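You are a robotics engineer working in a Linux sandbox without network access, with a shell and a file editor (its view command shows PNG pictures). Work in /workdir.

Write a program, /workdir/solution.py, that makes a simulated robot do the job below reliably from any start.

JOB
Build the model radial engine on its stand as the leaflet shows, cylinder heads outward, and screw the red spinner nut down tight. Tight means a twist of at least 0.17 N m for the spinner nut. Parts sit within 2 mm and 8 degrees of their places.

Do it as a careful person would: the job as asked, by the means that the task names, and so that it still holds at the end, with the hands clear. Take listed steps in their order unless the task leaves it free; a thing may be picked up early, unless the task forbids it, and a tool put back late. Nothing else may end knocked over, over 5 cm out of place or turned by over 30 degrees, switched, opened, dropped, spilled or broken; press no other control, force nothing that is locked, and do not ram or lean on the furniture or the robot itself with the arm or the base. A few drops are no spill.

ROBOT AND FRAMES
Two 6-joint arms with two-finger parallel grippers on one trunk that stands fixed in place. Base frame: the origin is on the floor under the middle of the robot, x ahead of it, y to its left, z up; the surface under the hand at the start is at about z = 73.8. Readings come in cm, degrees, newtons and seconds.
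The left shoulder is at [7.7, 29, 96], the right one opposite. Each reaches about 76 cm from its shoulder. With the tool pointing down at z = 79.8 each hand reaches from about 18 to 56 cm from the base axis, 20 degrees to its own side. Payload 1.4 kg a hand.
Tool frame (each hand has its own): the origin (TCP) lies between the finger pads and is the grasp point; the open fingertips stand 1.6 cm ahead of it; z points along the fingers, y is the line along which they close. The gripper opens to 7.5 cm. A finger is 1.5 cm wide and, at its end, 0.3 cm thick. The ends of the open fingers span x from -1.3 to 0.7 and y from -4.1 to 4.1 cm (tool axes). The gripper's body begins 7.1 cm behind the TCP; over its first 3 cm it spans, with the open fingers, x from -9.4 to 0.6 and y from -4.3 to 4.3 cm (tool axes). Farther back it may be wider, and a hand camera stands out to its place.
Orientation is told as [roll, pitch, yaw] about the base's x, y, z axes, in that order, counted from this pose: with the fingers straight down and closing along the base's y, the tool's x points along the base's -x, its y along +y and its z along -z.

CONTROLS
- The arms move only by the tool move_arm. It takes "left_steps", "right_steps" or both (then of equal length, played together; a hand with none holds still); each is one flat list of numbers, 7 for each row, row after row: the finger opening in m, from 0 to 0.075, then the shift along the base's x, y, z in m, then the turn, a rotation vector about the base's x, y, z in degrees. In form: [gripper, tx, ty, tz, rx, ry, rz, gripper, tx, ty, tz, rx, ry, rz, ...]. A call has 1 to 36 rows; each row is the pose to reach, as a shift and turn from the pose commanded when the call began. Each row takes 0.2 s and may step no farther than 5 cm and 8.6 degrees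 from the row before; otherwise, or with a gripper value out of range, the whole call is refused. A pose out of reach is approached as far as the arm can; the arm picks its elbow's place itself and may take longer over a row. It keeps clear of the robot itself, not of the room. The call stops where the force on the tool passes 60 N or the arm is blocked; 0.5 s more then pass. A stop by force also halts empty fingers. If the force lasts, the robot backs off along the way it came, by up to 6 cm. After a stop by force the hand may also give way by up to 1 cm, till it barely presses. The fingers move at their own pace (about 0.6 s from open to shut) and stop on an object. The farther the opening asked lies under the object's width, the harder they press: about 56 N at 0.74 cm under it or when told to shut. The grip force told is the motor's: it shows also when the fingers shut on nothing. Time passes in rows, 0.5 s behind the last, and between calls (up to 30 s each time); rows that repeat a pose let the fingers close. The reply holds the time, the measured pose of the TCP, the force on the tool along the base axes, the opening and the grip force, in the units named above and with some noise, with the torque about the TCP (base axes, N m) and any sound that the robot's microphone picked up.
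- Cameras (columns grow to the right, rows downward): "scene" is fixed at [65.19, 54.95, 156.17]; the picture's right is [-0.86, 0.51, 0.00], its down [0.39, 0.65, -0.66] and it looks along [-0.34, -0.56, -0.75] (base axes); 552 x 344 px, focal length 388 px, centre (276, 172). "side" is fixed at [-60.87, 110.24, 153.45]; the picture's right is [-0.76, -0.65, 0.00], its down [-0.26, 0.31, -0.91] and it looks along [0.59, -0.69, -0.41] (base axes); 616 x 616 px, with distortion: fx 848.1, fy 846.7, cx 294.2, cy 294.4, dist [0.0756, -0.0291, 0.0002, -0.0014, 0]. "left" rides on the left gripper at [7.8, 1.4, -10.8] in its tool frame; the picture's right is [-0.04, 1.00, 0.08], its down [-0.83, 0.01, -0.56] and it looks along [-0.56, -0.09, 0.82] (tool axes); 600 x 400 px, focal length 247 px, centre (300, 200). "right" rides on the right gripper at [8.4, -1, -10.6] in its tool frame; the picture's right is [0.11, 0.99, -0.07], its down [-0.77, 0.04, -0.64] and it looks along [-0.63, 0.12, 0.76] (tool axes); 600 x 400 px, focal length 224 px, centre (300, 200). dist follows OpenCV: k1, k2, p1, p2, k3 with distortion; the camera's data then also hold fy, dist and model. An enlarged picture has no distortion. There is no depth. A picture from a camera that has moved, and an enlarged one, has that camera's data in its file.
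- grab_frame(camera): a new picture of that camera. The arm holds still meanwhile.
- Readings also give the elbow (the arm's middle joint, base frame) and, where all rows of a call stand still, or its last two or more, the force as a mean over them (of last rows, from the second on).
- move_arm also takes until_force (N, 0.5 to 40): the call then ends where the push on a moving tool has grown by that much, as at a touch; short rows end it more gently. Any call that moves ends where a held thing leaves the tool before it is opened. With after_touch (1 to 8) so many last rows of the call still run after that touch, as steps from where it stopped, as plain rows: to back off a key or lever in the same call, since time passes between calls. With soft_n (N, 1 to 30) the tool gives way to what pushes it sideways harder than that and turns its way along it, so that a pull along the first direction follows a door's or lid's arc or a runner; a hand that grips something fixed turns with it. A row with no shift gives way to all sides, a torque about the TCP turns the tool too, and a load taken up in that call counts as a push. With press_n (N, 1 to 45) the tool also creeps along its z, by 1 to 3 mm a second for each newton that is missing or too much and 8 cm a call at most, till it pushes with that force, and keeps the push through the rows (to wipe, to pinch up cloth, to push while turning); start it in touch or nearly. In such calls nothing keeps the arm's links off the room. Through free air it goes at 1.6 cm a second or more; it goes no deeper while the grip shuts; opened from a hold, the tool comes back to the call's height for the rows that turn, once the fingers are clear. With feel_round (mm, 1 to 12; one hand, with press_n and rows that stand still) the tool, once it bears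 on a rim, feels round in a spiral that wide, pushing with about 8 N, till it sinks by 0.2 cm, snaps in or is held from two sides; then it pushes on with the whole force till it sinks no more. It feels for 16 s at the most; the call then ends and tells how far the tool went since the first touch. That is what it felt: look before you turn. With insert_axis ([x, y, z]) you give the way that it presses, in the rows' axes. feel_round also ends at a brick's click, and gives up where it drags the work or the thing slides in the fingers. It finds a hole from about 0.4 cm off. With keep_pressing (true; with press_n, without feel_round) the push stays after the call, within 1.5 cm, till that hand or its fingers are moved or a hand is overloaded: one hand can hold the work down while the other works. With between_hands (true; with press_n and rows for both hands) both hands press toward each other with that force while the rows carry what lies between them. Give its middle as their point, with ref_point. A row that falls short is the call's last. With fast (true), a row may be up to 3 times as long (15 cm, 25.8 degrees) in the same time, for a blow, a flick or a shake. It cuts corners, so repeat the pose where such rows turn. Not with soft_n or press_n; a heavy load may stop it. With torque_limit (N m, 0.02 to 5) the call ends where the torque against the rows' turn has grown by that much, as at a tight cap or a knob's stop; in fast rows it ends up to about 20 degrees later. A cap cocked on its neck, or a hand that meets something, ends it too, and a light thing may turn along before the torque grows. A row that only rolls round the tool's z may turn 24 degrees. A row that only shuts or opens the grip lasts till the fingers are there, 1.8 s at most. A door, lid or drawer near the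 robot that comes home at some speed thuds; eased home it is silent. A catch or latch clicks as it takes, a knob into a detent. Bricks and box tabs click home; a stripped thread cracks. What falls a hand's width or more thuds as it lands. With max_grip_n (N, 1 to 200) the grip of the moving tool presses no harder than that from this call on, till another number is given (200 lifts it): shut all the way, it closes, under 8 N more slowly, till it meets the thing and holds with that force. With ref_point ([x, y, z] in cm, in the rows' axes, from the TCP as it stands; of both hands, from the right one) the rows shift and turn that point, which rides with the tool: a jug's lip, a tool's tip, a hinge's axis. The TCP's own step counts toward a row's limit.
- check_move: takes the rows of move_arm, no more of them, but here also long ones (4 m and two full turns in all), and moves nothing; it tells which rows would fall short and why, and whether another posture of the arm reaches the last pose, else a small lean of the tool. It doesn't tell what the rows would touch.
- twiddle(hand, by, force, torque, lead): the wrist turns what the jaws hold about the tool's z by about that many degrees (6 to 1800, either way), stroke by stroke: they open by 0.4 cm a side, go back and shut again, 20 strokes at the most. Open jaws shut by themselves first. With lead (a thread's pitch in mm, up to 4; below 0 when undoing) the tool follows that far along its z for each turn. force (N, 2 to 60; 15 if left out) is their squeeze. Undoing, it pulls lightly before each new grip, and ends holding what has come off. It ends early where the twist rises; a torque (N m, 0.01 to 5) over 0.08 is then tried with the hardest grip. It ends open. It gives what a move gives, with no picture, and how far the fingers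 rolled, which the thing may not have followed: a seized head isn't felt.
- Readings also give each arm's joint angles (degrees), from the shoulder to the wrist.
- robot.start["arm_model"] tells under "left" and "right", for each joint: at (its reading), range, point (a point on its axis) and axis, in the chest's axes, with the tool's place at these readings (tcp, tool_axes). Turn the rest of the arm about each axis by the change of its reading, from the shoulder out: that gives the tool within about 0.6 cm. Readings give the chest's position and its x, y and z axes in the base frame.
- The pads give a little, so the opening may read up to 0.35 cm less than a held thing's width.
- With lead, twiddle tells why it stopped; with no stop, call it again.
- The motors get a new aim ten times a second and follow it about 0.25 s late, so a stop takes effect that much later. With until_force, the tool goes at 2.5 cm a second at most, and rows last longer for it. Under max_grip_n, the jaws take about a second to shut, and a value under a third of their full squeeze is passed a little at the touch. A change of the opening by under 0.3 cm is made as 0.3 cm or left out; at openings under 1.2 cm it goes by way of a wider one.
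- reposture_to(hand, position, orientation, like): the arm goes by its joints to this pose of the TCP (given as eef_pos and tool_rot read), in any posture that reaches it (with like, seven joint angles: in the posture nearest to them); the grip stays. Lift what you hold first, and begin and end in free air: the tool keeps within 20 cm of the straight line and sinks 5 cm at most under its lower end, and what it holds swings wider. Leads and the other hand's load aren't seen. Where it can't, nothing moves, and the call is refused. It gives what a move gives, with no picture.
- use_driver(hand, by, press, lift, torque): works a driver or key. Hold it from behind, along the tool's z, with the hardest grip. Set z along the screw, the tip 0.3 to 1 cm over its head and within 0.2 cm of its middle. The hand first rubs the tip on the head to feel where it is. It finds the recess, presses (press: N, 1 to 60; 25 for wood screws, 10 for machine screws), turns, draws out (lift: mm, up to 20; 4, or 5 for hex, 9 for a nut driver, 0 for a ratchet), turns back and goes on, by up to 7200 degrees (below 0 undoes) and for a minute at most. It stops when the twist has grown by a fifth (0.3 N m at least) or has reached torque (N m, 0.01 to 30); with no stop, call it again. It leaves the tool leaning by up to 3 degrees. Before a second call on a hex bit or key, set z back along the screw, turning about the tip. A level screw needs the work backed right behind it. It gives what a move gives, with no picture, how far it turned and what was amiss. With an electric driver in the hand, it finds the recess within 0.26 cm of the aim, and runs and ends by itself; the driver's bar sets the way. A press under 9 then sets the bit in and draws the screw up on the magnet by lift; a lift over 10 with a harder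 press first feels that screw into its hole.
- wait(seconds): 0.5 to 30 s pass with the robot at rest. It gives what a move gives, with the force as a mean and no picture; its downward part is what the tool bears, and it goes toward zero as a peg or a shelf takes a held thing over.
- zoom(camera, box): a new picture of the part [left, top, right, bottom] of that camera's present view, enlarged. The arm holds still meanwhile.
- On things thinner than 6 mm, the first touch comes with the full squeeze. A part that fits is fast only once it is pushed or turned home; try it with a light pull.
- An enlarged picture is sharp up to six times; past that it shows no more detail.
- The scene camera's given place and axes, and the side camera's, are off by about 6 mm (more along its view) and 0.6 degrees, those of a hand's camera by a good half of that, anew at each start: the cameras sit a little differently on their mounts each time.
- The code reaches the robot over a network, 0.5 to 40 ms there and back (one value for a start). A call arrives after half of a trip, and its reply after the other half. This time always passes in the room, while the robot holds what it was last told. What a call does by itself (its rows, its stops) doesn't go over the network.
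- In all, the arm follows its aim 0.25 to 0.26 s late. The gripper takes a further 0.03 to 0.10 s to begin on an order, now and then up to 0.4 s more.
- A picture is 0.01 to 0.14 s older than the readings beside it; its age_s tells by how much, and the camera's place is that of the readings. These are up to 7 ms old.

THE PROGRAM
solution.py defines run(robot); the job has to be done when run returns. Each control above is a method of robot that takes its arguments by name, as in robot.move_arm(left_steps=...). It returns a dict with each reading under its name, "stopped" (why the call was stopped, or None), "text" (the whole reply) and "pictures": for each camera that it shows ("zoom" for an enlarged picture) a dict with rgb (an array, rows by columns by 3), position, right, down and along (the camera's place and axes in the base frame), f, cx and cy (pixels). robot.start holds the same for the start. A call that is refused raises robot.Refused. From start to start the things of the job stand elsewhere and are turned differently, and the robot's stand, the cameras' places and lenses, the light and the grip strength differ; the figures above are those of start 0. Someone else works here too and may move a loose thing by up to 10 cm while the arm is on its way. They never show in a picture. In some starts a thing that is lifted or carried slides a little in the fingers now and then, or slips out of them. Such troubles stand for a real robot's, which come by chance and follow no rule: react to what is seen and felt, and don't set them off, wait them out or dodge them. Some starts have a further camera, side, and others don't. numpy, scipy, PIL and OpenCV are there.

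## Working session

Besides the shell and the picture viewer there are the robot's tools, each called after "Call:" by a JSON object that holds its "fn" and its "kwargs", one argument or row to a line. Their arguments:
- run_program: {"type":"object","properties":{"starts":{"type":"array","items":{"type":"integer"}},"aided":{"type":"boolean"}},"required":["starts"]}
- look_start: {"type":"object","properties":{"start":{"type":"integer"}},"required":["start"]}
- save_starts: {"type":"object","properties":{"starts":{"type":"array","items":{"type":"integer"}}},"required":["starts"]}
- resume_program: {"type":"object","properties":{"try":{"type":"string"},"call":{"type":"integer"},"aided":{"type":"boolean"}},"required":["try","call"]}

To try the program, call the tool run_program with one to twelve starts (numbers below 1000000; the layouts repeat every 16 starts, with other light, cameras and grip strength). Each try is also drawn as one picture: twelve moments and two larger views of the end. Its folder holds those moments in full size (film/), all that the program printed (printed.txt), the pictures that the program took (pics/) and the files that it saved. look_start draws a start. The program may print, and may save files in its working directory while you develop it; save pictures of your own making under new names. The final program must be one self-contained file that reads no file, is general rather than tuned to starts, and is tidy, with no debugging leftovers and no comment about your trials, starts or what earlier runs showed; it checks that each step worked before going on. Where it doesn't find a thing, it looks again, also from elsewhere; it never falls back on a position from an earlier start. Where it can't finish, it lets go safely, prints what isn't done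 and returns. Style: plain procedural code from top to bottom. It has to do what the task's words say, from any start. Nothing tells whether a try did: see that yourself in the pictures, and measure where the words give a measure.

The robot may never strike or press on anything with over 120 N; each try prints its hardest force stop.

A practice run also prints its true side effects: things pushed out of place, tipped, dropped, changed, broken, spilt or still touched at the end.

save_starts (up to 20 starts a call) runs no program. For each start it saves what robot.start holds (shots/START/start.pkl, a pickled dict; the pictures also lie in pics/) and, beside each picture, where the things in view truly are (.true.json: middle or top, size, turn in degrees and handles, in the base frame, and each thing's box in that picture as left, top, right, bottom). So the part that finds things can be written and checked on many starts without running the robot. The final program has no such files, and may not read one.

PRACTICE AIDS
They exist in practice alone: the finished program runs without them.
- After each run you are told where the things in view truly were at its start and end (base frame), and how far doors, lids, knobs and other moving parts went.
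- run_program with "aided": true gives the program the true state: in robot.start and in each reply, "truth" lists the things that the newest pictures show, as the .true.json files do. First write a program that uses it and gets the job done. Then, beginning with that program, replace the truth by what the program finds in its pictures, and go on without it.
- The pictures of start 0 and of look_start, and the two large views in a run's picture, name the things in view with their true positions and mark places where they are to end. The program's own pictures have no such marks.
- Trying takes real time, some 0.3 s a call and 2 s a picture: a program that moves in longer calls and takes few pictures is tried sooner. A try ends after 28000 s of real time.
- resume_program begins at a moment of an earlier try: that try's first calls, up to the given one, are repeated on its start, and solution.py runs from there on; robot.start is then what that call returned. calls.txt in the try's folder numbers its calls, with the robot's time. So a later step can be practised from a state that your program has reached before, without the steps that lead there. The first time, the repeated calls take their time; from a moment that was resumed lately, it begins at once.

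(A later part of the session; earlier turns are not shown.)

```bash
cd /workdir && cat src/f_motion.py src/g_looking.py
```

```text
# ---------------------------------------------------------------- moving the arms

OPEN = 7.5
DRAG = np.array([0.38, 0.7, 0.4, 0.5, 0.55, 0.38])
BACKLASH = np.array([0.12, 0.04, 0, 0, 0.1, 0.04])
LEVERS = np.array([[0, 1, 0, 0, 0, 0], [0, 0.8, 1, 0, 0, 0], [0, 0.3, 0.35, 1, 0, 0], [0, 0, 0, 0, 1, 0]])
SWEEP = np.array([0.7, 0.6, 0.55, 0.4, 0.3, 0.2])
PALM_SKIN = np.vstack([skin(PALM, 1.4), np.linspace((0.6, -4.3, -8.8), (0.6, 4.3, -8.8), 30)])
FINGER_SKIN = np.vstack([skin(Record(solids=[one]), spacing) for one, spacing in zip(FINGER.solids, (0.7, 0.35, 1.2))])


def new_arm(hand, start):
    """What is known of an arm: its camera's mount, its joints' errors, and the lag that friction gives them."""
    mount = inverse(read_pose(start, hand)) @ as_view(start["pictures"][hand]).pose
    camera = joined(box(-1.4, 1.4, -1.4, 1.4, -2.8, 0.2, mount), rod(carry(mount, (0, 0, -1.3)), (-4.4, 0, -13), 0.7))
    return Record(hand=hand, mount=mount, lens=as_view(start["pictures"][hand]), errors=np.zeros(12), held=None,
                  aim=read_pose(start, hand), aim_known=False, opening=OPEN, failed=[], sag=np.zeros(6),
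                  drag=DRAG.copy(), way=np.zeros(6), skin=np.vstack([PALM_SKIN, skin(camera, 0.8)]))


def read_pose(reply, hand):
    pose = shift(reply[hand + "_eef_pos"])
    pose[:3, :3] = Rotation.from_euler("xyz", reply[hand + "_tool_rot"], degrees=True).as_matrix()
    return pose @ POINT_DOWN


def misreading(errors, q):
    """How far the joints truly are from their readings: a fixed offset each, and a bend under the arm's weight."""
    slopes = np.concatenate([np.cumsum(q[..., 1:4], -1), q[..., 4:5]], -1) - (0, FOREARM_BEND, 0, 90)
    return errors[:6] + errors[6:12] * (np.sin(np.radians(slopes)) @ LEVERS)


def take_in(w, reply):
    w.reply = reply
    for hand, arm in w.arms.items():
        arm.readings = joints_for(arm, read_pose(reply, hand))[0] - BACKLASH * arm.way
        arm.q = arm.readings + misreading(arm.errors, arm.readings)
        arm.tool = tool_at(hand, arm.q)
        arm.gap = reply[hand + "_finger_gap"]


def play(w, arm, commands, **options):
    """Sends rows of joint angles. After a call that ended early, the pose that the arm aims at is roughly known."""
    poses = tool_at(arm.hand, commands - misreading(arm.errors, np.array(commands)))
    rows = []
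    for start, end in zip([arm.aim, *poses], poses):
        step = offset(start, end)
        count = int(max(length(step[:3]) / 4.8, length(step[3:]) / 7.5)) + 1
        rows += [nudged(start, step * (k + 1) / count) for k in range(count)]
    while rows:
        steps = np.array([offset(arm.aim, row) for row in rows[:36]])
        steps = steps[np.cumsum(length(steps[:, 3:]) > 85) == 0]
        flat = np.c_[np.full(len(steps), arm.opening / 100), steps[:, :3] / 100, steps[:, 3:]].ravel().tolist()
        take_in(w, w.robot.move_arm(**{arm.hand + "_steps": flat}, **options))
        if w.reply["stopped"] or any("out of reach" in key for key in w.reply):
            note("STOPPED", w.reply["stopped"], [(k, v) for k, v in w.reply.items() if "reach" in k])  #dev
            arm.aim, arm.aim_known = read_pose(w.reply, arm.hand), False
            return False
        arm.aim, rows = rows[len(steps) - 1], rows[len(steps):]
    return True


def renew_aim(w, arm):
    """In free air: tells the arm an absolute pose, so that the pose it aims at is known exactly again."""
    if not arm.aim_known:
        position, orientation, joints = [w.reply[arm.hand + name] for name in ("_eef_pos", "_tool_rot", "_joint angles")]
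        try:
            reply = w.robot.reposture_to(hand=arm.hand, position=position, orientation=orientation, like=joints)
        except w.robot.Refused:
            note("REFUSED reposture")  #dev
            return
        arm.aim, arm.aim_known = read_pose(w.reply, arm.hand), True
        take_in(w, reply)


def leading(arm, path, pace):
    """Rows along a path of joint angles, eased at both ends, with each joint told a little ahead of its friction."""
    path = np.vstack([arm.q, path])
    poses = tool_at(arm.hand, path)
    steps = np.array([offset(start, end) for start, end in zip(poses, poses[1:])])
    done = np.r_[0, np.cumsum(np.maximum(length(steps[:, :3]) / pace, length(steps[:, 3:]) / min(6, 4 * pace)) + 1e-9)]
    time = np.linspace(0, 1, int(1.2 * done[-1]) + 3)[1:]
    time = (time + time ** 2 * (3 - 2 * time)) / 2 * done[-1]
    rows, anchor = [], arm.q
    for row in np.transpose([np.interp(time, done, joint) for joint in path.T]):
        moving = abs(row - anchor) > 0.04
        arm.way, anchor = np.where(moving, np.sign(row - anchor), arm.way), np.where(moving, row, anchor)
        rows.append(row + arm.sag + arm.way * arm.drag)
    return rows + rows[-1:]


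def follow(w, arm, path, pace=3.0):
    """Moves through free air along a path of joint angles, and learns the joints' lag from where they come to rest."""
    if not play(w, arm, leading(arm, path, pace)):
        return False
    miss = np.clip(path[-1] - arm.q, -0.8, 0.8)
    arm.sag = np.clip(arm.sag + 0.35 * miss, -1.5, 1.5)
    arm.drag = np.clip(arm.drag + 0.08 * arm.way * miss, 0.4 * DRAG, 2.5 * DRAG)
    return True


def straight(arm, start, end):
    """Joint angles along the straight line between two tool poses, and the least room that they leave."""
    step = offset(start, end)
    count = int(max(length(step[:3]), length(step[3:]) / 4)) + 1
    path, room = joints_for(arm, np.array([nudged(start, step * (k + 1) / count) for k in range(count)]))
    return path, room.min()


def slide(w, arm, pose, pace=1.0):
    return follow(w, arm, straight(arm, arm.tool, pose)[0], pace)


def home_in(w, arm, pose):
    """Slides to a pose, with up to three corrections; tells whether the tool got there."""
    for _ in range(4):
        if not slide(w, arm, pose) or close_to(pose, arm.tool, 0.22, 2) or not close_to(pose, arm.tool, 1.5, 9):
            break
    return close_to(pose, arm.tool, 0.45, 9)


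def push(w, arm, poses, pace):
    """Moves through poses at which the tool may meet something; the soft joints then press it on lightly."""
    path = np.vstack([straight(arm, start, end)[0] for start, end in zip([arm.tool, *poses], poses)])
    return play(w, arm, leading(arm, path, pace))


def set_fingers(w, arm, opening, **options):
    arm.opening = float(np.clip(opening, 0, OPEN))
    take_in(w, w.robot.move_arm(**{arm.hand + "_steps": [arm.opening / 100, 0, 0, 0, 0, 0, 0] * 3}, **options))


def clearance(arm, q, opening, bodies, load=np.zeros((0, 3))):
    """How far hand, wrist and load keep from the bodies at these joint angles, beyond a margin that grows upward, and
    from the space that the robot, going by its readings, keeps free round its trunk."""
    finger, q, gaps = FINGER_SKIN + (0, opening / 2, 0), np.atleast_2d(q), []
    hand = np.vstack([finger, finger * (1, -1, 1), arm.skin])
    margins = np.r_[np.interp(length(hand - (0, 0, 1.6)), (4, 9, 14), (0.1, 0.15, 0.7)), np.zeros(len(load)),
                    np.ones(len(WRIST_MOTORS))]
    for angles, things, margin in ((q, bodies, margins), (q - misreading(arm.errors, q), [(TRUNK, np.eye(4))], 0.4)):
        _, _, wrist, _, tool = links(arm.hand, angles)
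        points = np.hstack([local @ pose[:, :3, :3].transpose(0, 2, 1) + pose[:, None, :3, 3]
                            for pose, local in ((tool, np.vstack([hand, load])), (wrist, WRIST_MOTORS))])
        gaps.append(distances(points.reshape(-1, 3), things, 3.0).reshape(len(q), -1) - margin)
    return np.hstack(gaps).min(1)


def way_points(arm, ends):
    """Joint angles by which a way between two poses may lead: above and beside them, and scattered in between."""
    inward = unit((SHOULDER[arm.hand] - ends[:, :3, 3]) * (1, 1, 0))
    poses = [raised(ends, back * inward + (0, 0, rise)) for rise, back in product((2, 4, 7, 11, 16, 22), (0, 4, 10, -5))]
    scatter = np.random.default_rng(len(arm.failed))
    between = np.linspace(*joints_for(arm, ends)[0], 5)[[0, 0, 1, 2, 3, 4, 4]]
    q = between + scatter.normal(size=(16, 7, 6)) * scatter.uniform(0.2, 1, (16, 7, 1)) * (15, 20, 20, 25, 20, 45)
    q, room = joints_for(arm, np.vstack([*poses, *tool_at(arm.hand, q)]))
    return q[(room > 1.5) & (abs(q[:, 4] - 90) < 75)]


def travel(w, arm, pose):
    """Goes to a pose by the shortest way that keeps clear of everything known."""
    renew_aim(w, arm)
    ends, opening, other = np.array([arm.tool, pose]), max(arm.gap, arm.opening), w.arms[OTHER[arm.hand]]
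    load = carry(arm.held.in_hand, arm.held.kind.skin) if arm.held else np.zeros((0, 3))
    bodies = obstacles(w) + [(HAND_BULK, other.tool), (FOREARM_BULK, links(other.hand, other.q)[1])]
    nodes = np.vstack([arm.q, joints_for(arm, pose)[0], way_points(arm, ends)])
    free = clearance(arm, nodes, opening, bodies, load)
    at_ends = free[:2]
    nodes = nodes[free >= needed_room(arm, nodes, ends, at_ends)]
    places = tool_at(arm.hand, nodes)[:, :3, 3]
    spans = cdist(nodes * SWEEP, nodes * SWEEP) + 0.5
    costs, lack = spans + cdist(places, places), {}
    while True:
        before, route = dijkstra(costs, indices=0, return_predecessors=True)[1], [1]
        while route[0]:
            route.insert(0, before[route[0]])
        unchecked = [edge for edge in zip(route, route[1:]) if edge not in lack]
        if not unchecked or len(lack) > 1500:
            break
        for one, two in unchecked:
            path = np.linspace(nodes[one], nodes[two], int(1.3 * spans[one, two]) + 2)
            lack[one, two] = max(needed_room(arm, path, ends, at_ends) - clearance(arm, path, opening, bodies, load))
            costs[one, two] += 60 * max(0, lack[one, two]) + 1000 * (lack[one, two] > 0.9)
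    worst = max(lack.get(edge, np.inf) for edge in zip(route, route[1:]))
    if worst > 0.2 or len(lack) > 60: note("tight travel", worst, len(lack), len(nodes), route)  #dev
    path = np.vstack([np.linspace(nodes[one], nodes[two], int(spans[one, two]) + 2)[1:]
                      for one, two in zip(route, route[1:])])
    return worst <= 0.9 and follow(w, arm, path, 2.5 if arm.held else 3.8)


def needed_room(arm, q, ends, at_ends):
    """The clearance wanted on the way: it grows with the distance from the way's ends, where it may be small."""
    away = cdist(tool_at(arm.hand, q)[:, :3, 3], ends[:, :3, 3])
    return np.minimum(1.5, (at_ends - 0.3 + 0.15 * away).min(1))


def park(w, arm):
    pose = shift(27, 37 * SIDE[arm.hand], 110) @ spin(2, 15 * SIDE[arm.hand]) @ spin(1, -27) @ POINT_DOWN
    return close_to(arm.tool, pose, 5, 30) or travel(w, arm, pose)


# ---------------------------------------------------------------- taking pictures, and measuring the robot by the stand

def zoomed(w, arm, left, top, width):
    height = width * arm.lens.rgb.shape[0] / arm.lens.rgb.shape[1]
    part = [float(edge) for edge in (left, top, left + width, top + height)]
    view = as_view(w.robot.zoom(camera=arm.hand, box=part)["pictures"]["zoom"])
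    view.pose, view.hand, view.readings = arm.tool @ arm.mount, arm.hand, arm.readings
    view.own, view.wide = gripper_bodies(arm.tool, arm.gap), False
    remember(view, arm)  #dev
    return view


def close_up(w, arm, point, radius):
    """A picture by the hand's camera of what lies within a radius of a point."""
    arm.lens.pose = arm.tool @ arm.mount
    full = np.array(arm.lens.rgb.shape[1::-1])
    depth = max(1, carry(inverse(arm.lens.pose), point)[2])
    size = full * np.clip(2 * radius * arm.lens.f / depth / full[1], 1 / 6, 1)
    left, top = np.clip(project(arm.lens, np.asarray(point)) - size / 2, 0, full - size)
    return zoomed(w, arm, left, top, size[0])


def stitched(images):
    """Images joined from top to bottom, with their exposures levelled at the seams."""
    gains = np.cumprod([1] + [(one[-2:].mean() + 1) / (two[:2].mean() + 1) for one, two in zip(images, images[1:])])
    return np.vstack([cv2.convertScaleAbs(image, alpha=gain / gains.max()) for image, gain in zip(images, gains)])


def panorama(w, arm):
    """The two thirds of the camera's view that the gripper leaves mostly free, at three times the detail."""
    height, width = np.divide(arm.lens.rgb.shape[:2], 3)
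    tiles = [[zoomed(w, arm, column * width, row * height, width) for column in range(3)] for row in range(2)]
    columns = [stitched([tile.rgb for tile in column]).swapaxes(0, 1) for column in zip(*tiles)]
    tiles[0][0].rgb, tiles[0][0].wide = np.ascontiguousarray(stitched(columns).swapaxes(0, 1)), True
    return tiles[0][0]


def aim_camera(w, arm, point, distance, bearing, tilt):
    """Brings the hand's camera to see a point from about that distance and bearing, with the tool tilted so."""
    line = arm.mount[:3, :3] @ unit((0, -0.3, 1))
    changes = product((0, -5, 5, -10, 10, 20), range(-60, 61, 15), range(-16, 41, 8))
    for farther, turn, more in sorted(changes, key=lambda change: length(np.divide(change, (6, 20, 10)))):
        pose = spin(2, bearing + turn) @ spin(1, -tilt - more) @ POINT_DOWN
        pose[:3, 3] = point - pose[:3, :3] @ (arm.mount[:3, 3] + (distance + farther) * line)
        q, room = joints_for(arm, pose)
        if room > 4 and clearance(arm, q, arm.gap, obstacles(w))[0] > 1.8:
            return travel(w, arm, pose)
    return False


def spot_stand(w, views):
    """The stand's rough place, from the view that shows it best."""
    found = []
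    for view, x, y in product(views, (32, 46, 60), range(-35, 36, 14)):
        if in_frame(view, project(view, np.array([x, y, 78]))):
            back = (view.pose[:3, 3] - (x, y, 75)) * 0.04
            found.append(search(view, w.stand_shape, [shift((x, y, 75) + k * back) for k in range(-2, 3)], 9,
                                cell=0.35)[0])
    score, pose = max(found, key=lambda one: one[0])
    note("stand spotted", score, pose[:3, 3])  #dev
    return pose if score > 0.2 else None


def measure_stand(w, view, turned=True):
    """Fits the stand in a view whose own pose is only roughly known; its turn is searched for where it's unknown."""
    back = (view.pose[:3, 3] - w.stand[:3, 3]) * 0.03
    poses = [shift(k * back) @ w.stand for k in range(-4, 5)]
    result = fit([view], w.stand_shape, search(view, w.stand_shape, poses, 9, cell=0.25)[0][1], stiffness(3, 4),
                 slack=0.4)
    if not turned:
        turns = search(view, w.stand_shape, result.pose @ spin(2, np.arange(0, 40, 1.5)), 0.1, cell=0.1)
        result = max([fit([view], w.stand_shape, pose, stiffness(3, 4), slack=0.1) for _, pose in turns[:4]],
                     key=lambda one: one.support)
    return result


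def measure_mount(arm, views):
    """Corrects the camera's place on the gripper by where it sees the fingers."""
    views = [Record(**{**vars(view), "pose": arm.mount, "own": []}) for view in views]
    pair = [FINGER.edges * np.r_[np.tile((1, side, 1), 4), 1] + np.eye(13)[1] * side * arm.gap / 2 for side in (1, -1)]
    shape = joined(*[Record(edges=edges, solids=[solid(edges[abs(edges[:, 2] - z) < half, :3])
                                                 for z, half in ((-2.9, 1.85), (0.3, 1.35))]) for edges in pair])
    depths = [shift(unit(arm.mount[:3, 3]) * k) for k in np.arange(-1.2, 1.3, 0.2)]
    starts = [pose for view in views[:2] for _, pose in search(view, shape, depths, 1.0)[:2]]
    result = max([fit(views, shape, pose, stiffness(0.3, 0.35), slack=0.12, expected=np.eye(4)) for pose in starts],
                 key=lambda one: one.support)
    note("mount", arm.hand, offset(np.eye(4), result.pose), result.support)  #dev
    arm.mount = inverse(result.pose) @ arm.mount


def calibrate(w, views):
    """Finds the joints' errors, the stand's pose and the kit's size that explain all sightings of the stand."""
    sightings = []
    for view in views:
        result = measure_stand(w, view)
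        note("sighting", view.hand, result.support, result.seen, offset(w.stand, result.pose))  #dev
        if result.support > 0.6 and result.seen > 200:
            seen = inverse(view.pose) @ result.pose
            from_tool = w.arms[view.hand].mount @ seen
            rates = np.array([offset(*tool_at(view.hand, [view.readings, view.readings + play_]) @ from_tool)
                              for play_ in 0.12 * np.eye(6)])
            doubt = rates.T @ rates + 4 * inverse(result.weights) + np.diag([0.04] * 3 + [0.1] * 3) ** 2
            sightings.append((view, seen, inverse(np.linalg.cholesky(doubt))))
    if min(sum(view.hand == hand for view, _, _ in sightings) for hand in SIDE) < 3:
        return False
    spreads = np.r_[5, 5, 2, 0.01, 0.01, 10, 0.06, np.tile([1, 1, 1, 2, 2, 2] + [0.5] * 6 + [0.2] * 3, 2)]
    values = least_squares(calibration_misses, 0 * spreads, loss="soft_l1", max_nfev=12, args=(w, sightings, spreads))
    note("calibration", values.x * spreads, "rms", np.sqrt(np.mean(values.fun ** 2)))  #dev
    values = values.x * spreads
    w.stand = nudged(w.stand, values[:6])
    resize_kit(w, w.scale * (1 + values[6]))
    for arm, own in zip(w.arms.values(), values[7:].reshape(2, -1)):
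        arm.errors, arm.mount = own[:12], nudged(np.eye(4), np.r_[0, 0, 0, own[12:]]) @ arm.mount
    take_in(w, w.reply)
    for view in views:
        tool = tool_at(view.hand, view.readings + misreading(w.arms[view.hand].errors, view.readings))
        view.pose, view.own = tool @ w.arms[view.hand].mount, gripper_bodies(tool, OPEN)
    return True


def calibration_misses(unknowns, w, sightings, spreads):
    values = unknowns * spreads
    stand, misses = nudged(w.stand, values[:6]), [unknowns]
    for hand, own in zip(w.arms, values[7:].reshape(2, -1)):
        readings, seen, weights = map(np.array, zip(*[(view.readings, *rest) for view, *rest in sightings
                                                      if view.hand == hand]))
        seen[:, :3, 3] *= 1 + values[6]
        mount = nudged(np.eye(4), np.r_[0, 0, 0, own[12:]]) @ w.arms[hand].mount
        steps = offset(stand, tool_at(hand, readings + misreading(own, readings)) @ mount @ seen)
        misses.append((weights @ steps[:, :, None]).ravel())
    return np.concatenate(misses)
```

```bash
cd /workdir && cat src/h_finding.py src/i_survey.py
```

```text
# ---------------------------------------------------------------- finding the board, the leaflet and the parts

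BOARD_THICKNESS, PLAN_CELL = 0.85, 0.25
SURE, LIKELY = 0.72, 0.55


def plan_view(w, views, height, bodies):
    """The table seen from above, as the views agree on it, with the board's colour made (100, 100, 100)."""
    x, y = np.mgrid[-34:34:PLAN_CELL, -58:58:PLAN_CELL]
    points = carry(w.board, np.dstack([x, y, np.full(x.shape, height)]))
    coarse, layers = points[1::4, 1::4], []
    for view in views:
        pixels = project(view, points)
        covered = hidden(coarse.reshape(-1, 3), view.pose[:3, 3], view.own + bodies).reshape(coarse.shape[:2])
        shown = in_frame(view, pixels) & ~np.kron(ndimage.binary_dilation(covered), np.ones((4, 4), bool))
        layer = sample(cv2.blur(view.rgb, (3, 3)), pixels).astype(np.float32)
        board = shown & (np.hypot((x + 3) / 12, y / 32) < 1)
        if board.sum() > 500:
            layers.append(np.where(shown[..., None], layer * 100 / (np.median(layer[board], 0) + 1), np.inf))
    layers = np.sort(layers, 0)
    count = np.isfinite(layers).sum(0)
    image = np.take_along_axis(layers, np.array([(count - 1) // 2, count // 2]), 0).mean(0)
    return Record(x=x, y=y, points=points, shown=count[..., 0] > 0, image=np.where(count > 0, image, 100))


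def find_board(w, views):
    """The board's pose and edges: the rectangle round the stand along which the brightness drops most."""
    w.board = shift(w.stand[:3, 3])
    plan = plan_view(w, views, 0, [(w.stand_shape, w.stand)])
    light = np.where(plan.shown, np.minimum(plan.image.mean(2), 100), np.nan).astype(np.float32)
    x, y = np.arange(-29, 23, 0.2), np.arange(-52, 52, 0.2)
    grid, found = np.dstack([*np.meshgrid(x, y, indexing="ij"), np.zeros((len(x), len(y)))]), []
    for turn in np.arange(-35, 35, 0.4):
        pose = shift(w.stand[:3, 3]) @ spin(2, turn)
        image = sample(light, (carry(pose, grid) - plan.points[0, 0])[..., 1::-1] / PLAN_CELL)
        total, edges = 0, []
        for places, least, strip in ((x, 4, image[:, abs(y) < 35]), (y, 25, image[abs(x + 4) < 12].T)):
            rise = np.nan_to_num(np.clip(strip[2:] - strip[:-2], -30, 30)).mean(1)
            for side in (-1, 1):
                drop = -side * rise * (side * places[1:-1] > least)
                total, edges = total + drop.max() * strip.shape[1], edges + [places[1 + drop.argmax()]]
        found.append((total, pose, edges))
    _, w.board, w.edges = max(found, key=lambda one: one[0])


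def levelled(view, shape, pose, height):
    """The pose slid along the line of sight to a given height."""
    line = carry(pose, shape.hull.middle) - view.pose[:3, 3]
    return shift(line * (height - pose[2, 3]) / line[2]) @ pose


def find_leaflet(w, views):
    """The leaflet, which leans back behind the board, as a body."""
    views = [Record(rgb=cv2.resize(view.rgb, None, fx=0.25, fy=0.25, interpolation=cv2.INTER_AREA), pose=view.pose,
                    f=view.f / 4, centre=(view.centre + 0.5) / 4 - 0.5, own=view.own) for view in views]
    shapes = [scaled(joined(box(0, 0.2, -21.3, 21.3, 0.4, 30.7, spin(1, 30))), size) for size in np.arange(0.94, 1.07, 0.02)]
    poses = [w.board @ shift(w.edges[1] + back, 0, -BOARD_THICKNESS) @ spin(2, turn)
             for back, turn in product((1, 5, 9), range(-15, 16, 5))]
    found, belief = [], stiffness((3, 3, 0.3), (0.5, 0.5, 5))
    for shape, view in product(shapes[1::2], views):
        score, pose = search(view, shape, poses, 17, cell=0.5)[0]
        found.append((score, shape, levelled(view, shape, pose, poses[0][2, 3])))
    found.sort(key=lambda one: -one[0])
    first = best_of(fit(views, shape, pose, belief, slack=1.0) for _, shape, pose in found[:4])
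    start = shift(*first.pose[:2, 3], poses[0][2, 3]) @ spin(2, heading(first.pose))
    first = best_of(fit(views, shapes[3], start @ shift(0, aside, 0), belief, slack=1.0) for aside in range(-16, 17, 2))
    start = shift(*first.pose[:2, 3], poses[0][2, 3]) @ spin(2, heading(first.pose))
    result, shape = max([(fit(views, shape, start, belief, slack=1.0), shape) for shape in shapes],
                        key=lambda one: one[0].support)
    note("leaflet", first.support, result.support, carry(inverse(w.board), result.pose[:3, 3]))  #dev
    return (shape, result.pose) if result.support > LIKELY else None


def on_stand(w, point):
    return length(point[:2] - w.stand[:2, 3]) < PLATE_RADIUS * w.scale + 0.5 and point[2] > w.stand[2, 3] + 2.5


def floor_at(w, point):
    x, y, _ = carry(inverse(w.board), point)
    return w.stand[2, 3] - BOARD_THICKNESS * (not (w.edges[0] < x < w.edges[1] and w.edges[2] < y < w.edges[3]))


def stands_free(kind, pose, bodies):
    """Whether a part in this pose stays out of the bodies; a shaft may pass through its middle."""
    points = kind.skin[length(kind.skin[:, :2]) > 0.8]
    return distances(carry(pose, points), bodies, 0.1).min() > -0.4


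def settled(w, view, shape, pose):
    """A pose slid along the line of sight until the shape lies on the board or, beside or over its edge, the table."""
    if lean(pose) < 7:
        pose = upright(pose)
    pose = levelled(view, shape, pose, resting(shape, pose, w.stand[2, 3])[2, 3])
    corners = carry(pose, shape.hull.corners)
    support = corners[corners[:, 2].argmin()] if 1 < lean(pose) < 30 else carry(pose, shape.hull.middle)
    return levelled(view, shape, pose, resting(shape, pose, floor_at(w, support))[2, 3])


def standing_out(w, plan):
    """How much each place in a plan view differs from the bare board or table."""
    tones = np.ma.masked_where(np.dstack([~plan.shown] * 3), np.sqrt(plan.image + 4))
    within = (plan.y[0] > w.edges[2]) & (plan.y[0] < w.edges[3])
    tones[:, within] -= np.ma.median(tones[:, within], 1, keepdims=True)
    tones[:, ~within] -= np.ma.median(tones[plan.x[:, 0] > w.edges[0]][:, ~within], 0)
    tones = tones.filled(0)
    tones -= (cv2.medianBlur(np.clip(tones * 20 + 128, 0, 255).astype(np.uint8), 61) - 128.0) / 20
    x0, x1, y0, y1 = np.add(w.edges, (-6, 14, -15, 18))
    near = (plan.x > x0) & (plan.x < x1) & (plan.y > y0) & (plan.y < y1)
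    return np.minimum(length(tones - 0.5 * tones.mean(2, keepdims=True)), 1.5) * plan.shown * near


def likely_places(plan, contrast, kind):
    """Where the plan view stands out in about the colour of a kind of part, the likeliest place first."""
    tint = np.log((plan.image + 8) / (kind.colour + 8)) @ np.array([[1, -1, 0], [0, -1, 1], [0, 0.4, 0]]).T
    blobs = ndimage.grey_opening(contrast / (1 + (length(tint) / 0.25) ** 2), 2)
    blobs = ndimage.gaussian_filter(blobs, 0.7 / PLAN_CELL)
    peaks = (blobs == ndimage.maximum_filter(blobs, int(2.5 / PLAN_CELL))) & (blobs > 0.08)
    return plan.points[peaks][np.argsort(-blobs[peaks])]


def best_views(views, point, bodies, count):
    """The views that show the surroundings of a point largest and least hidden."""
    around = point + np.array(list(product((-2.5, 0, 2.5), (-2.5, 0, 2.5), (0.5,))))
    rated = []
    for view in views:
        line = view.pose[:3, 3] - point
        shown = np.mean(in_frame(view, project(view, around)) & ~hidden(around, view.pose[:3, 3], view.own + bodies))
        if shown > 0.5:
            rated.append((shown ** 3 * line[2] / length(line) ** 2, view))
    return [view for _, view in sorted(rated, key=lambda one: -one[0])[:count]]


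def measure(view, kind, pose, belief, others, slack):
    """Fits a part in a view: first its rough shape, then its fine one where that shows."""
    result = fit([view], kind.shape, pose, belief, others, slack)
    if kind.fine is kind.shape or not result.seen:
        return result
    turns = spin(2, np.arange(0, 1, 0.25) * kind.tooth) if kind.tooth else [np.eye(4)]
    fine = max([fit([view], kind.fine, result.pose @ turn, belief, others, 0.03, pose @ turn) for turn in turns],
               key=lambda one: one.support)
    return fine if fine.support > result.support - 0.1 else result


def fused(kind, results):
    """The pose that several fits agree on."""
    weights = [inverse(inverse(result.weights) + np.diag([0.15] * 3 + [1.5] * 3) ** 2) * result.support ** 6
               for result in results]
    pull = sum(weight @ offset(results[0].pose, alike(kind, result.pose, results[0].pose))
               for weight, result in zip(weights, results))
    return nudged(results[0].pose, np.linalg.solve(sum(weights) + 1e-9 * np.eye(6), pull))


def alike(kind, pose, other):
    """Of the poses in which a part looks the same as in this one, the nearest to the other."""
    relative = inverse(pose) @ other
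    turn = np.degrees(np.arctan2(relative[1, 0] - relative[0, 1], relative[0, 0] + relative[1, 1]))
    return pose @ spin(2, np.round(turn / kind.period) * kind.period if kind.period else turn)


def turns_on_table(w, kind, rests, point):
    """The ways in which a part may be turned near a point: lying level, or sloping down over an edge of the board."""
    x, y, _ = carry(inverse(w.board), point)
    board, reach = spin(2, heading(w.board)), min(half_size(kind, rests[0]) + 1, 5)
    tips = zip(np.subtract(w.edges, (x, x, y, y)), (spin(1, -14), spin(1, 14), spin(0, 14), spin(0, -14)))
    slopes = [np.eye(4)] + [board @ tip @ board.T for apart, tip in tips if abs(apart) < reach]
    return np.vstack([slope @ spin(2, np.arange(0, 360 if abs(rest[2, 2]) < 0.99 else max(kind.period, 1), 6)) @ rest
                      for rest, slope in product(rests, slopes)])


def turns_on_stand(kind):
    """The ways in which a part that fell on the stand may be turned."""
    if kind.period > 90:
        rolls = (0, 30, -30, 75, -75, 120, -120, 180) if kind.period == 360 else (0, 20, -20)
        tilts = [spin(1, pitch) @ spin(0, roll) for pitch, roll in product((0, 15, -15, 32, -32), rolls)]
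    else:
        tilts = [spin(0, roll) @ spin(2, turn) for roll, turn in product(range(0, 181, 12), range(0, kind.period or 1, 30))]
    return np.vstack([spin(2, np.arange(0, 360, 8 if kind.period else 12 / max(length(tilt[:2, 2]), 0.03))) @ tilt
                      for tilt in tilts])


def half_size(kind, turn):
    corners = carry(turn, kind.shape.hull.corners) - carry(turn, kind.shape.hull.middle)
    return length(corners[:, :2]).max()


def lodged(w, view, kind, pose):
    """A pose slid along the line of sight to the lowest place on the stand at which there is room for the part."""
    lowest = resting(kind.shape, pose, w.stand[2, 3] + PLATE_TOP * w.scale)[2, 3]
    poses = (levelled(view, kind.shape, pose, lowest + rise) for rise in np.arange(0, 12, 0.4))
    return next((one for one in poses if stands_free(kind, one, [(w.engine, w.stand)])), pose)


def match(w, views, kind, turns, point, bodies):
    """How well a kind of part, turned in one of the given ways, explains what the views show near a point."""
    shape, size, aloft = kind.shape, half_size(kind, turns[0]), on_stand(w, point)
    poses = [shift(point - carry(turn, shape.hull.middle)) @ turn for turn in turns]
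    poses = poses if aloft else [resting(shape, pose, floor_at(w, point)) for pose in poses]
    found = [(score, pose, view) for view in views[:2] for score, pose
             in search(view, shape, poses, 3 if aloft else size + 0.5, [] if aloft else bodies, max(0.07, size / 30))]
    best, tried, belief = Record(kind=kind, pose=None, score=0.0), [], stiffness((1, 1, 0.5), 8)
    for score, pose, view in sorted(found, key=lambda one: -one[0])[:30]:
        pose = lodged(w, view, kind, pose) if aloft else settled(w, view, shape, pose)
        if score > 0.1 and len(tried) < 3 + 2 * aloft and not any(close_to(pose, old, 0.8, 13) for old in tried):
            tried.append(pose)
            pose, support = confirm(views, kind, fit([view], shape, pose, belief, bodies, 0.12 + size / 30).pose, bodies)
            pose = pose if aloft else settled(w, views[0], shape, pose)
            if support > best.score and stands_free(kind, pose, bodies):
                best = Record(kind=kind, pose=pose, score=support, unseated=False)
    return best


def confirm(views, kind, pose, bodies):
    """Fits a part near a pose in each of the views; returns the pose that they agree on and how well it is borne out."""
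    results = [fit([view], kind.shape, search(view, kind.shape, [pose], 0.9, bodies)[0][1], stiffness((1, 1, 0.5), 8),
                   bodies, 0.1) for view in views]
    whole = sum(outline(Record(**{**vars(view), "own": []}), kind.shape, pose)[3].sum() for view in views)
    seen = [result.seen for result in results]
    return fused(kind, results), np.dot(seen, [result.support for result in results]) / max(sum(seen), 0.7 * whole, 70)


def as_bodies(parts):
    return [(part.kind.shape, part.pose) for part in parts]


def lacking(kind, parts):
    return kind.count - sum(part.kind is kind for part in parts)


def places_on_stand(w, kind):
    """Where on the stand to look for the part that went astray, beginning where it was last known to be."""
    if not w.astray or w.astray.kind is not kind:
        return []
    points = [carry(w.stand @ spin(2, turn), (out, 0, CASE_TOP * w.scale + 1))
              for out, step in ((0, 360), (4.2, 60), (8, 30)) for turn in range(0, 360, step)]
    return sorted(points, key=lambda point: length(point[:2] - w.astray.pose[:2, 3]))


def find_parts(w, views):
    """Finds the parts that aren't built in yet: those that still lie where they lay, then the clear matches, then the
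    best of the doubtful ones. A match counts less where a close look has failed to bear one out."""
    fixed, found, doubtful = [(w.engine, w.stand), w.leaflet], [], []
    for part in w.loose:
        near = best_views(views, part.pose[:3, 3], fixed, 3)
        pose, support = confirm(near, part.kind, part.pose, obstacles(w, part)[1:]) if near else (part.pose, 0)
        found += [part] * bool(support > SURE and close_to(part.pose, alike(part.kind, pose, part.pose), 1, 12))
    plan = plan_view(w, views, 0.6, fixed)
    contrast = standing_out(w, plan)
    for kind in sorted(w.kinds.values(), key=lambda kind: -kind.count * kind.shape.hull.radius):
        for point in [*likely_places(plan, contrast, kind), *places_on_stand(w, kind)]:
            aloft, bodies = on_stand(w, point), fixed + as_bodies(found)
            if not lacking(kind, w.built + found):
                break
            if not aloft and (sum(part.kind is kind for part in doubtful) > 12
                              or distances(point + [(0, 0, 0), (0, 0, 1.5)], bodies, 1).min() < 0.5):
                continue
            if near := best_views(views, point, fixed, 3):
                turns = turns_on_stand(kind) if aloft else turns_on_table(w, kind, kind.rests[:1], point)
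                part = match(w, near, kind, turns, point, bodies)
                if not aloft and kind.rests[1:] and part.score < SURE + 0.04 and (w.astray or part.score > 0.3):
                    fallen = match(w, near, kind, turns_on_table(w, kind, kind.rests[1:], point), point, bodies)
                    part = fallen if fallen.score > part.score + 0.02 else part
                if aloft: note("  aloft", point, part.score, part.score and (part.pose[:3, 3], int(lean(part.pose))))  #dev
                if part.pose is not None:
                    part.score -= 0.08 * sum(old.kind is kind and length(old.pose[:3, 3] - part.pose[:3, 3]) < 2
                                             for old in w.refuted)
                (found if part.score > SURE else doubtful).append(part)
    note("  doubtful", [(g.kind.name, round(float(g.score), 2), g.pose[:3, 3].round()) for g in doubtful if g.score > 0.5])  #dev
    for part in sorted(doubtful, key=lambda one: -one.score):
        if (part.score > LIKELY and lacking(part.kind, w.built + found)
                and stands_free(part.kind, part.pose, fixed + as_bodies(found))):
            found.append(part)
    return found


# ---------------------------------------------------------------- looking round

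ROOM_BESIDE_BOARD = 19
# Viewpoints: the point looked at (ahead of the stand and toward the arm's side), distance, bearing and tilt.
STAND_VIEWS = [(0, 0, 32, -80, 20), (0, 0, 30, -25, 25), (0, 0, 34, 25, 25)]
BOARD_VIEWS = [(-3, 22, 48, 0, 0), (-3, 8, 48, -55, 10), (-3, -8, 46, 15, 5)]
FURTHER_VIEWS = [(-14, 32, 36, 0, -5), (4, 36, 38, 10, 15), (6, 14, 34, -35, 15), (-15, 6, 34, -50, -5)]


def take_views(w, viewpoints):
    """Pictures by both hands: close ones of the stand, wide ones of anything else."""
    views = []
    for arm in w.arms.values():
        side, arm.opening = SIDE[arm.hand], OPEN
        for ahead, aside, distance, bearing, tilt in viewpoints if park(w, w.arms[OTHER[arm.hand]]) else ():
            point = w.stand[:3, 3] + (ahead, side * aside, 0 if aside else 3)
            if aim_camera(w, arm, point, distance, side * bearing, tilt):
                views.append(panorama(w, arm) if aside else close_up(w, arm, point, 14))
    return views


def find_stand(w):
    """Looks over the table from on high until the stand shows, and returns the pictures."""
    views = []
    for bearing in (20, 45, -5):
        for arm in w.arms.values():
            side = SIDE[arm.hand]
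            travel(w, arm, shift(32, 24 * side, 110) @ spin(2, -bearing * side) @ spin(1, -20) @ POINT_DOWN)
            views.append(panorama(w, arm))
        w.stand = spot_stand(w, views[-2:])
        if w.stand is not None:
            result = max([measure_stand(w, view, turned=False) for view in views[-2:]], key=lambda one: one.support)
            if result.support > 0.6:
                w.stand = shift(result.pose[:3, 3]) @ spin(2, heading(result.pose))
                return views
    return None


def find_socket(w, views):
    """The pins repeat every 40 degrees; the square socket tells which way the stand is turned."""
    poses = [measure_stand(w, view).pose for view in views]
    supports = [sum(fit([view], w.stand_shape, pose @ turn, stiffness(0.02, 0.1), slack=0.02).support
                    for view, pose in zip(views, poses)) for turn in spin(2, 40 * np.arange(9))]
    note("socket", np.array(supports))  #dev
    w.stand = w.stand @ spin(2, 40 * np.argmax(supports))


def survey(w):
    """Measures robot, stand, board and leaflet, and finds the parts. Until then, all near the table counts as solid."""
    w.furniture = [(joined(box(20, 90, -80, 80, 60, 87), box(0, 90, -80, -52, 60, 160)), np.eye(4))]
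    views = find_stand(w)
    if views is None:
        return False
    w.furniture.append((joined(box(0, 30, -40, 40, 0, 38)), shift(w.stand[:3, 3] + (9, 0, 0)) @ spin(1, 20)))
    for viewpoints in (BOARD_VIEWS[:2] + STAND_VIEWS + BOARD_VIEWS[2:], STAND_VIEWS + FURTHER_VIEWS):
        views += take_views(w, viewpoints)
        for arm in w.arms.values():
            measure_mount(arm, [arm.lens] + [view for view in views if view.hand == arm.hand][:3])
        if calibrate(w, views):
            wide = [view for view in views if view.wide]
            find_socket(w, [view for view in views if not view.wide] or wide)
            find_board(w, wide)
            w.leaflet = find_leaflet(w, wide)
            if w.leaflet:
                table = joined(box(*w.edges, -2, 0), box(w.edges[0] - 6, 60, -90, 90, -12, -BOARD_THICKNESS),
                               box(-60, 60, -90, w.edges[2] - ROOM_BESIDE_BOARD, -12, 90))
                w.furniture = [(table, w.board), (w.stand_shape, w.stand), w.leaflet]
                w.engine = w.stand_shape
                w.loose = find_parts(w, wide)
                if any(lacking(kind, w.loose) for kind in w.kinds.values()):
                    w.loose = find_parts(w, wide + take_views(w, FURTHER_VIEWS))
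                return True
    return False


def follow_stand(w, views):
    """Where the stand is no longer seen in its place, finds it anew; what is built on it goes along."""
    views, belief, results = best_views(views, carry(w.stand, (0, 0, CASE_TOP)), [], 3), stiffness((1, 1, 0.3), (1, 1, 5)), []
    for view in views:
        found = search(view, w.engine, w.stand @ spin(2, np.arange(-40, 41, 2)), 12, cell=0.15)[:6]
        starts = [w.stand] + [levelled(view, w.engine, pose, w.stand[2, 3]) for _, pose in found]
        fits = [fit([view], w.engine, pose, belief, slack=0.25) for pose in starts]
        results.append(max(fits, key=lambda one: one.support + 0.04 * close_to(one.pose, w.stand, 1, 8)))
    best = max(results, key=lambda one: one.support, default=None)
    if best and best.support > 0.6 and not any(close_to(result.pose, w.stand, 0.5, 2.5) for result in results):
        steps = [offset(w.stand, result.pose) for result in results if close_to(result.pose, best.pose, 1.5, 6)]
        change = nudged(w.stand, np.mean(steps, 0) * (1, 1, 0, 0, 0, 1)) @ inverse(w.stand)
        note("STAND MOVED", np.array(steps), best.support)  #dev
        w.stand = change @ w.stand
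        w.furniture[1] = (w.stand_shape, w.stand)
        for part in w.built:
            part.pose = change @ part.pose


def look_again(w):
    """Finds the stand and all loose parts anew, from further places where some are in doubt."""
    views, scatter = [], np.random.default_rng(int(w.reply["t"]))
    note("LOOK AGAIN")  #dev
    for viewpoints in (BOARD_VIEWS, FURTHER_VIEWS):
        views += take_views(w, viewpoints + scatter.uniform(-1, 1, (len(viewpoints), 5)) * (2, 2, 3, 12, 4))
        follow_stand(w, views)
        w.loose = find_parts(w, views)
        if not any(lacking(kind, w.built + [part for part in w.loose if part.score > SURE]) for kind in w.kinds.values()):
            break
    note("  found", [(p.kind.name, p.pose[:3, 3].round(1).tolist(), int(lean(p.pose)), round(float(p.score), 2)) for p in w.loose if not hasattr(p, "old")]); [setattr(p, "old", 1) for p in w.loose]  #dev
```

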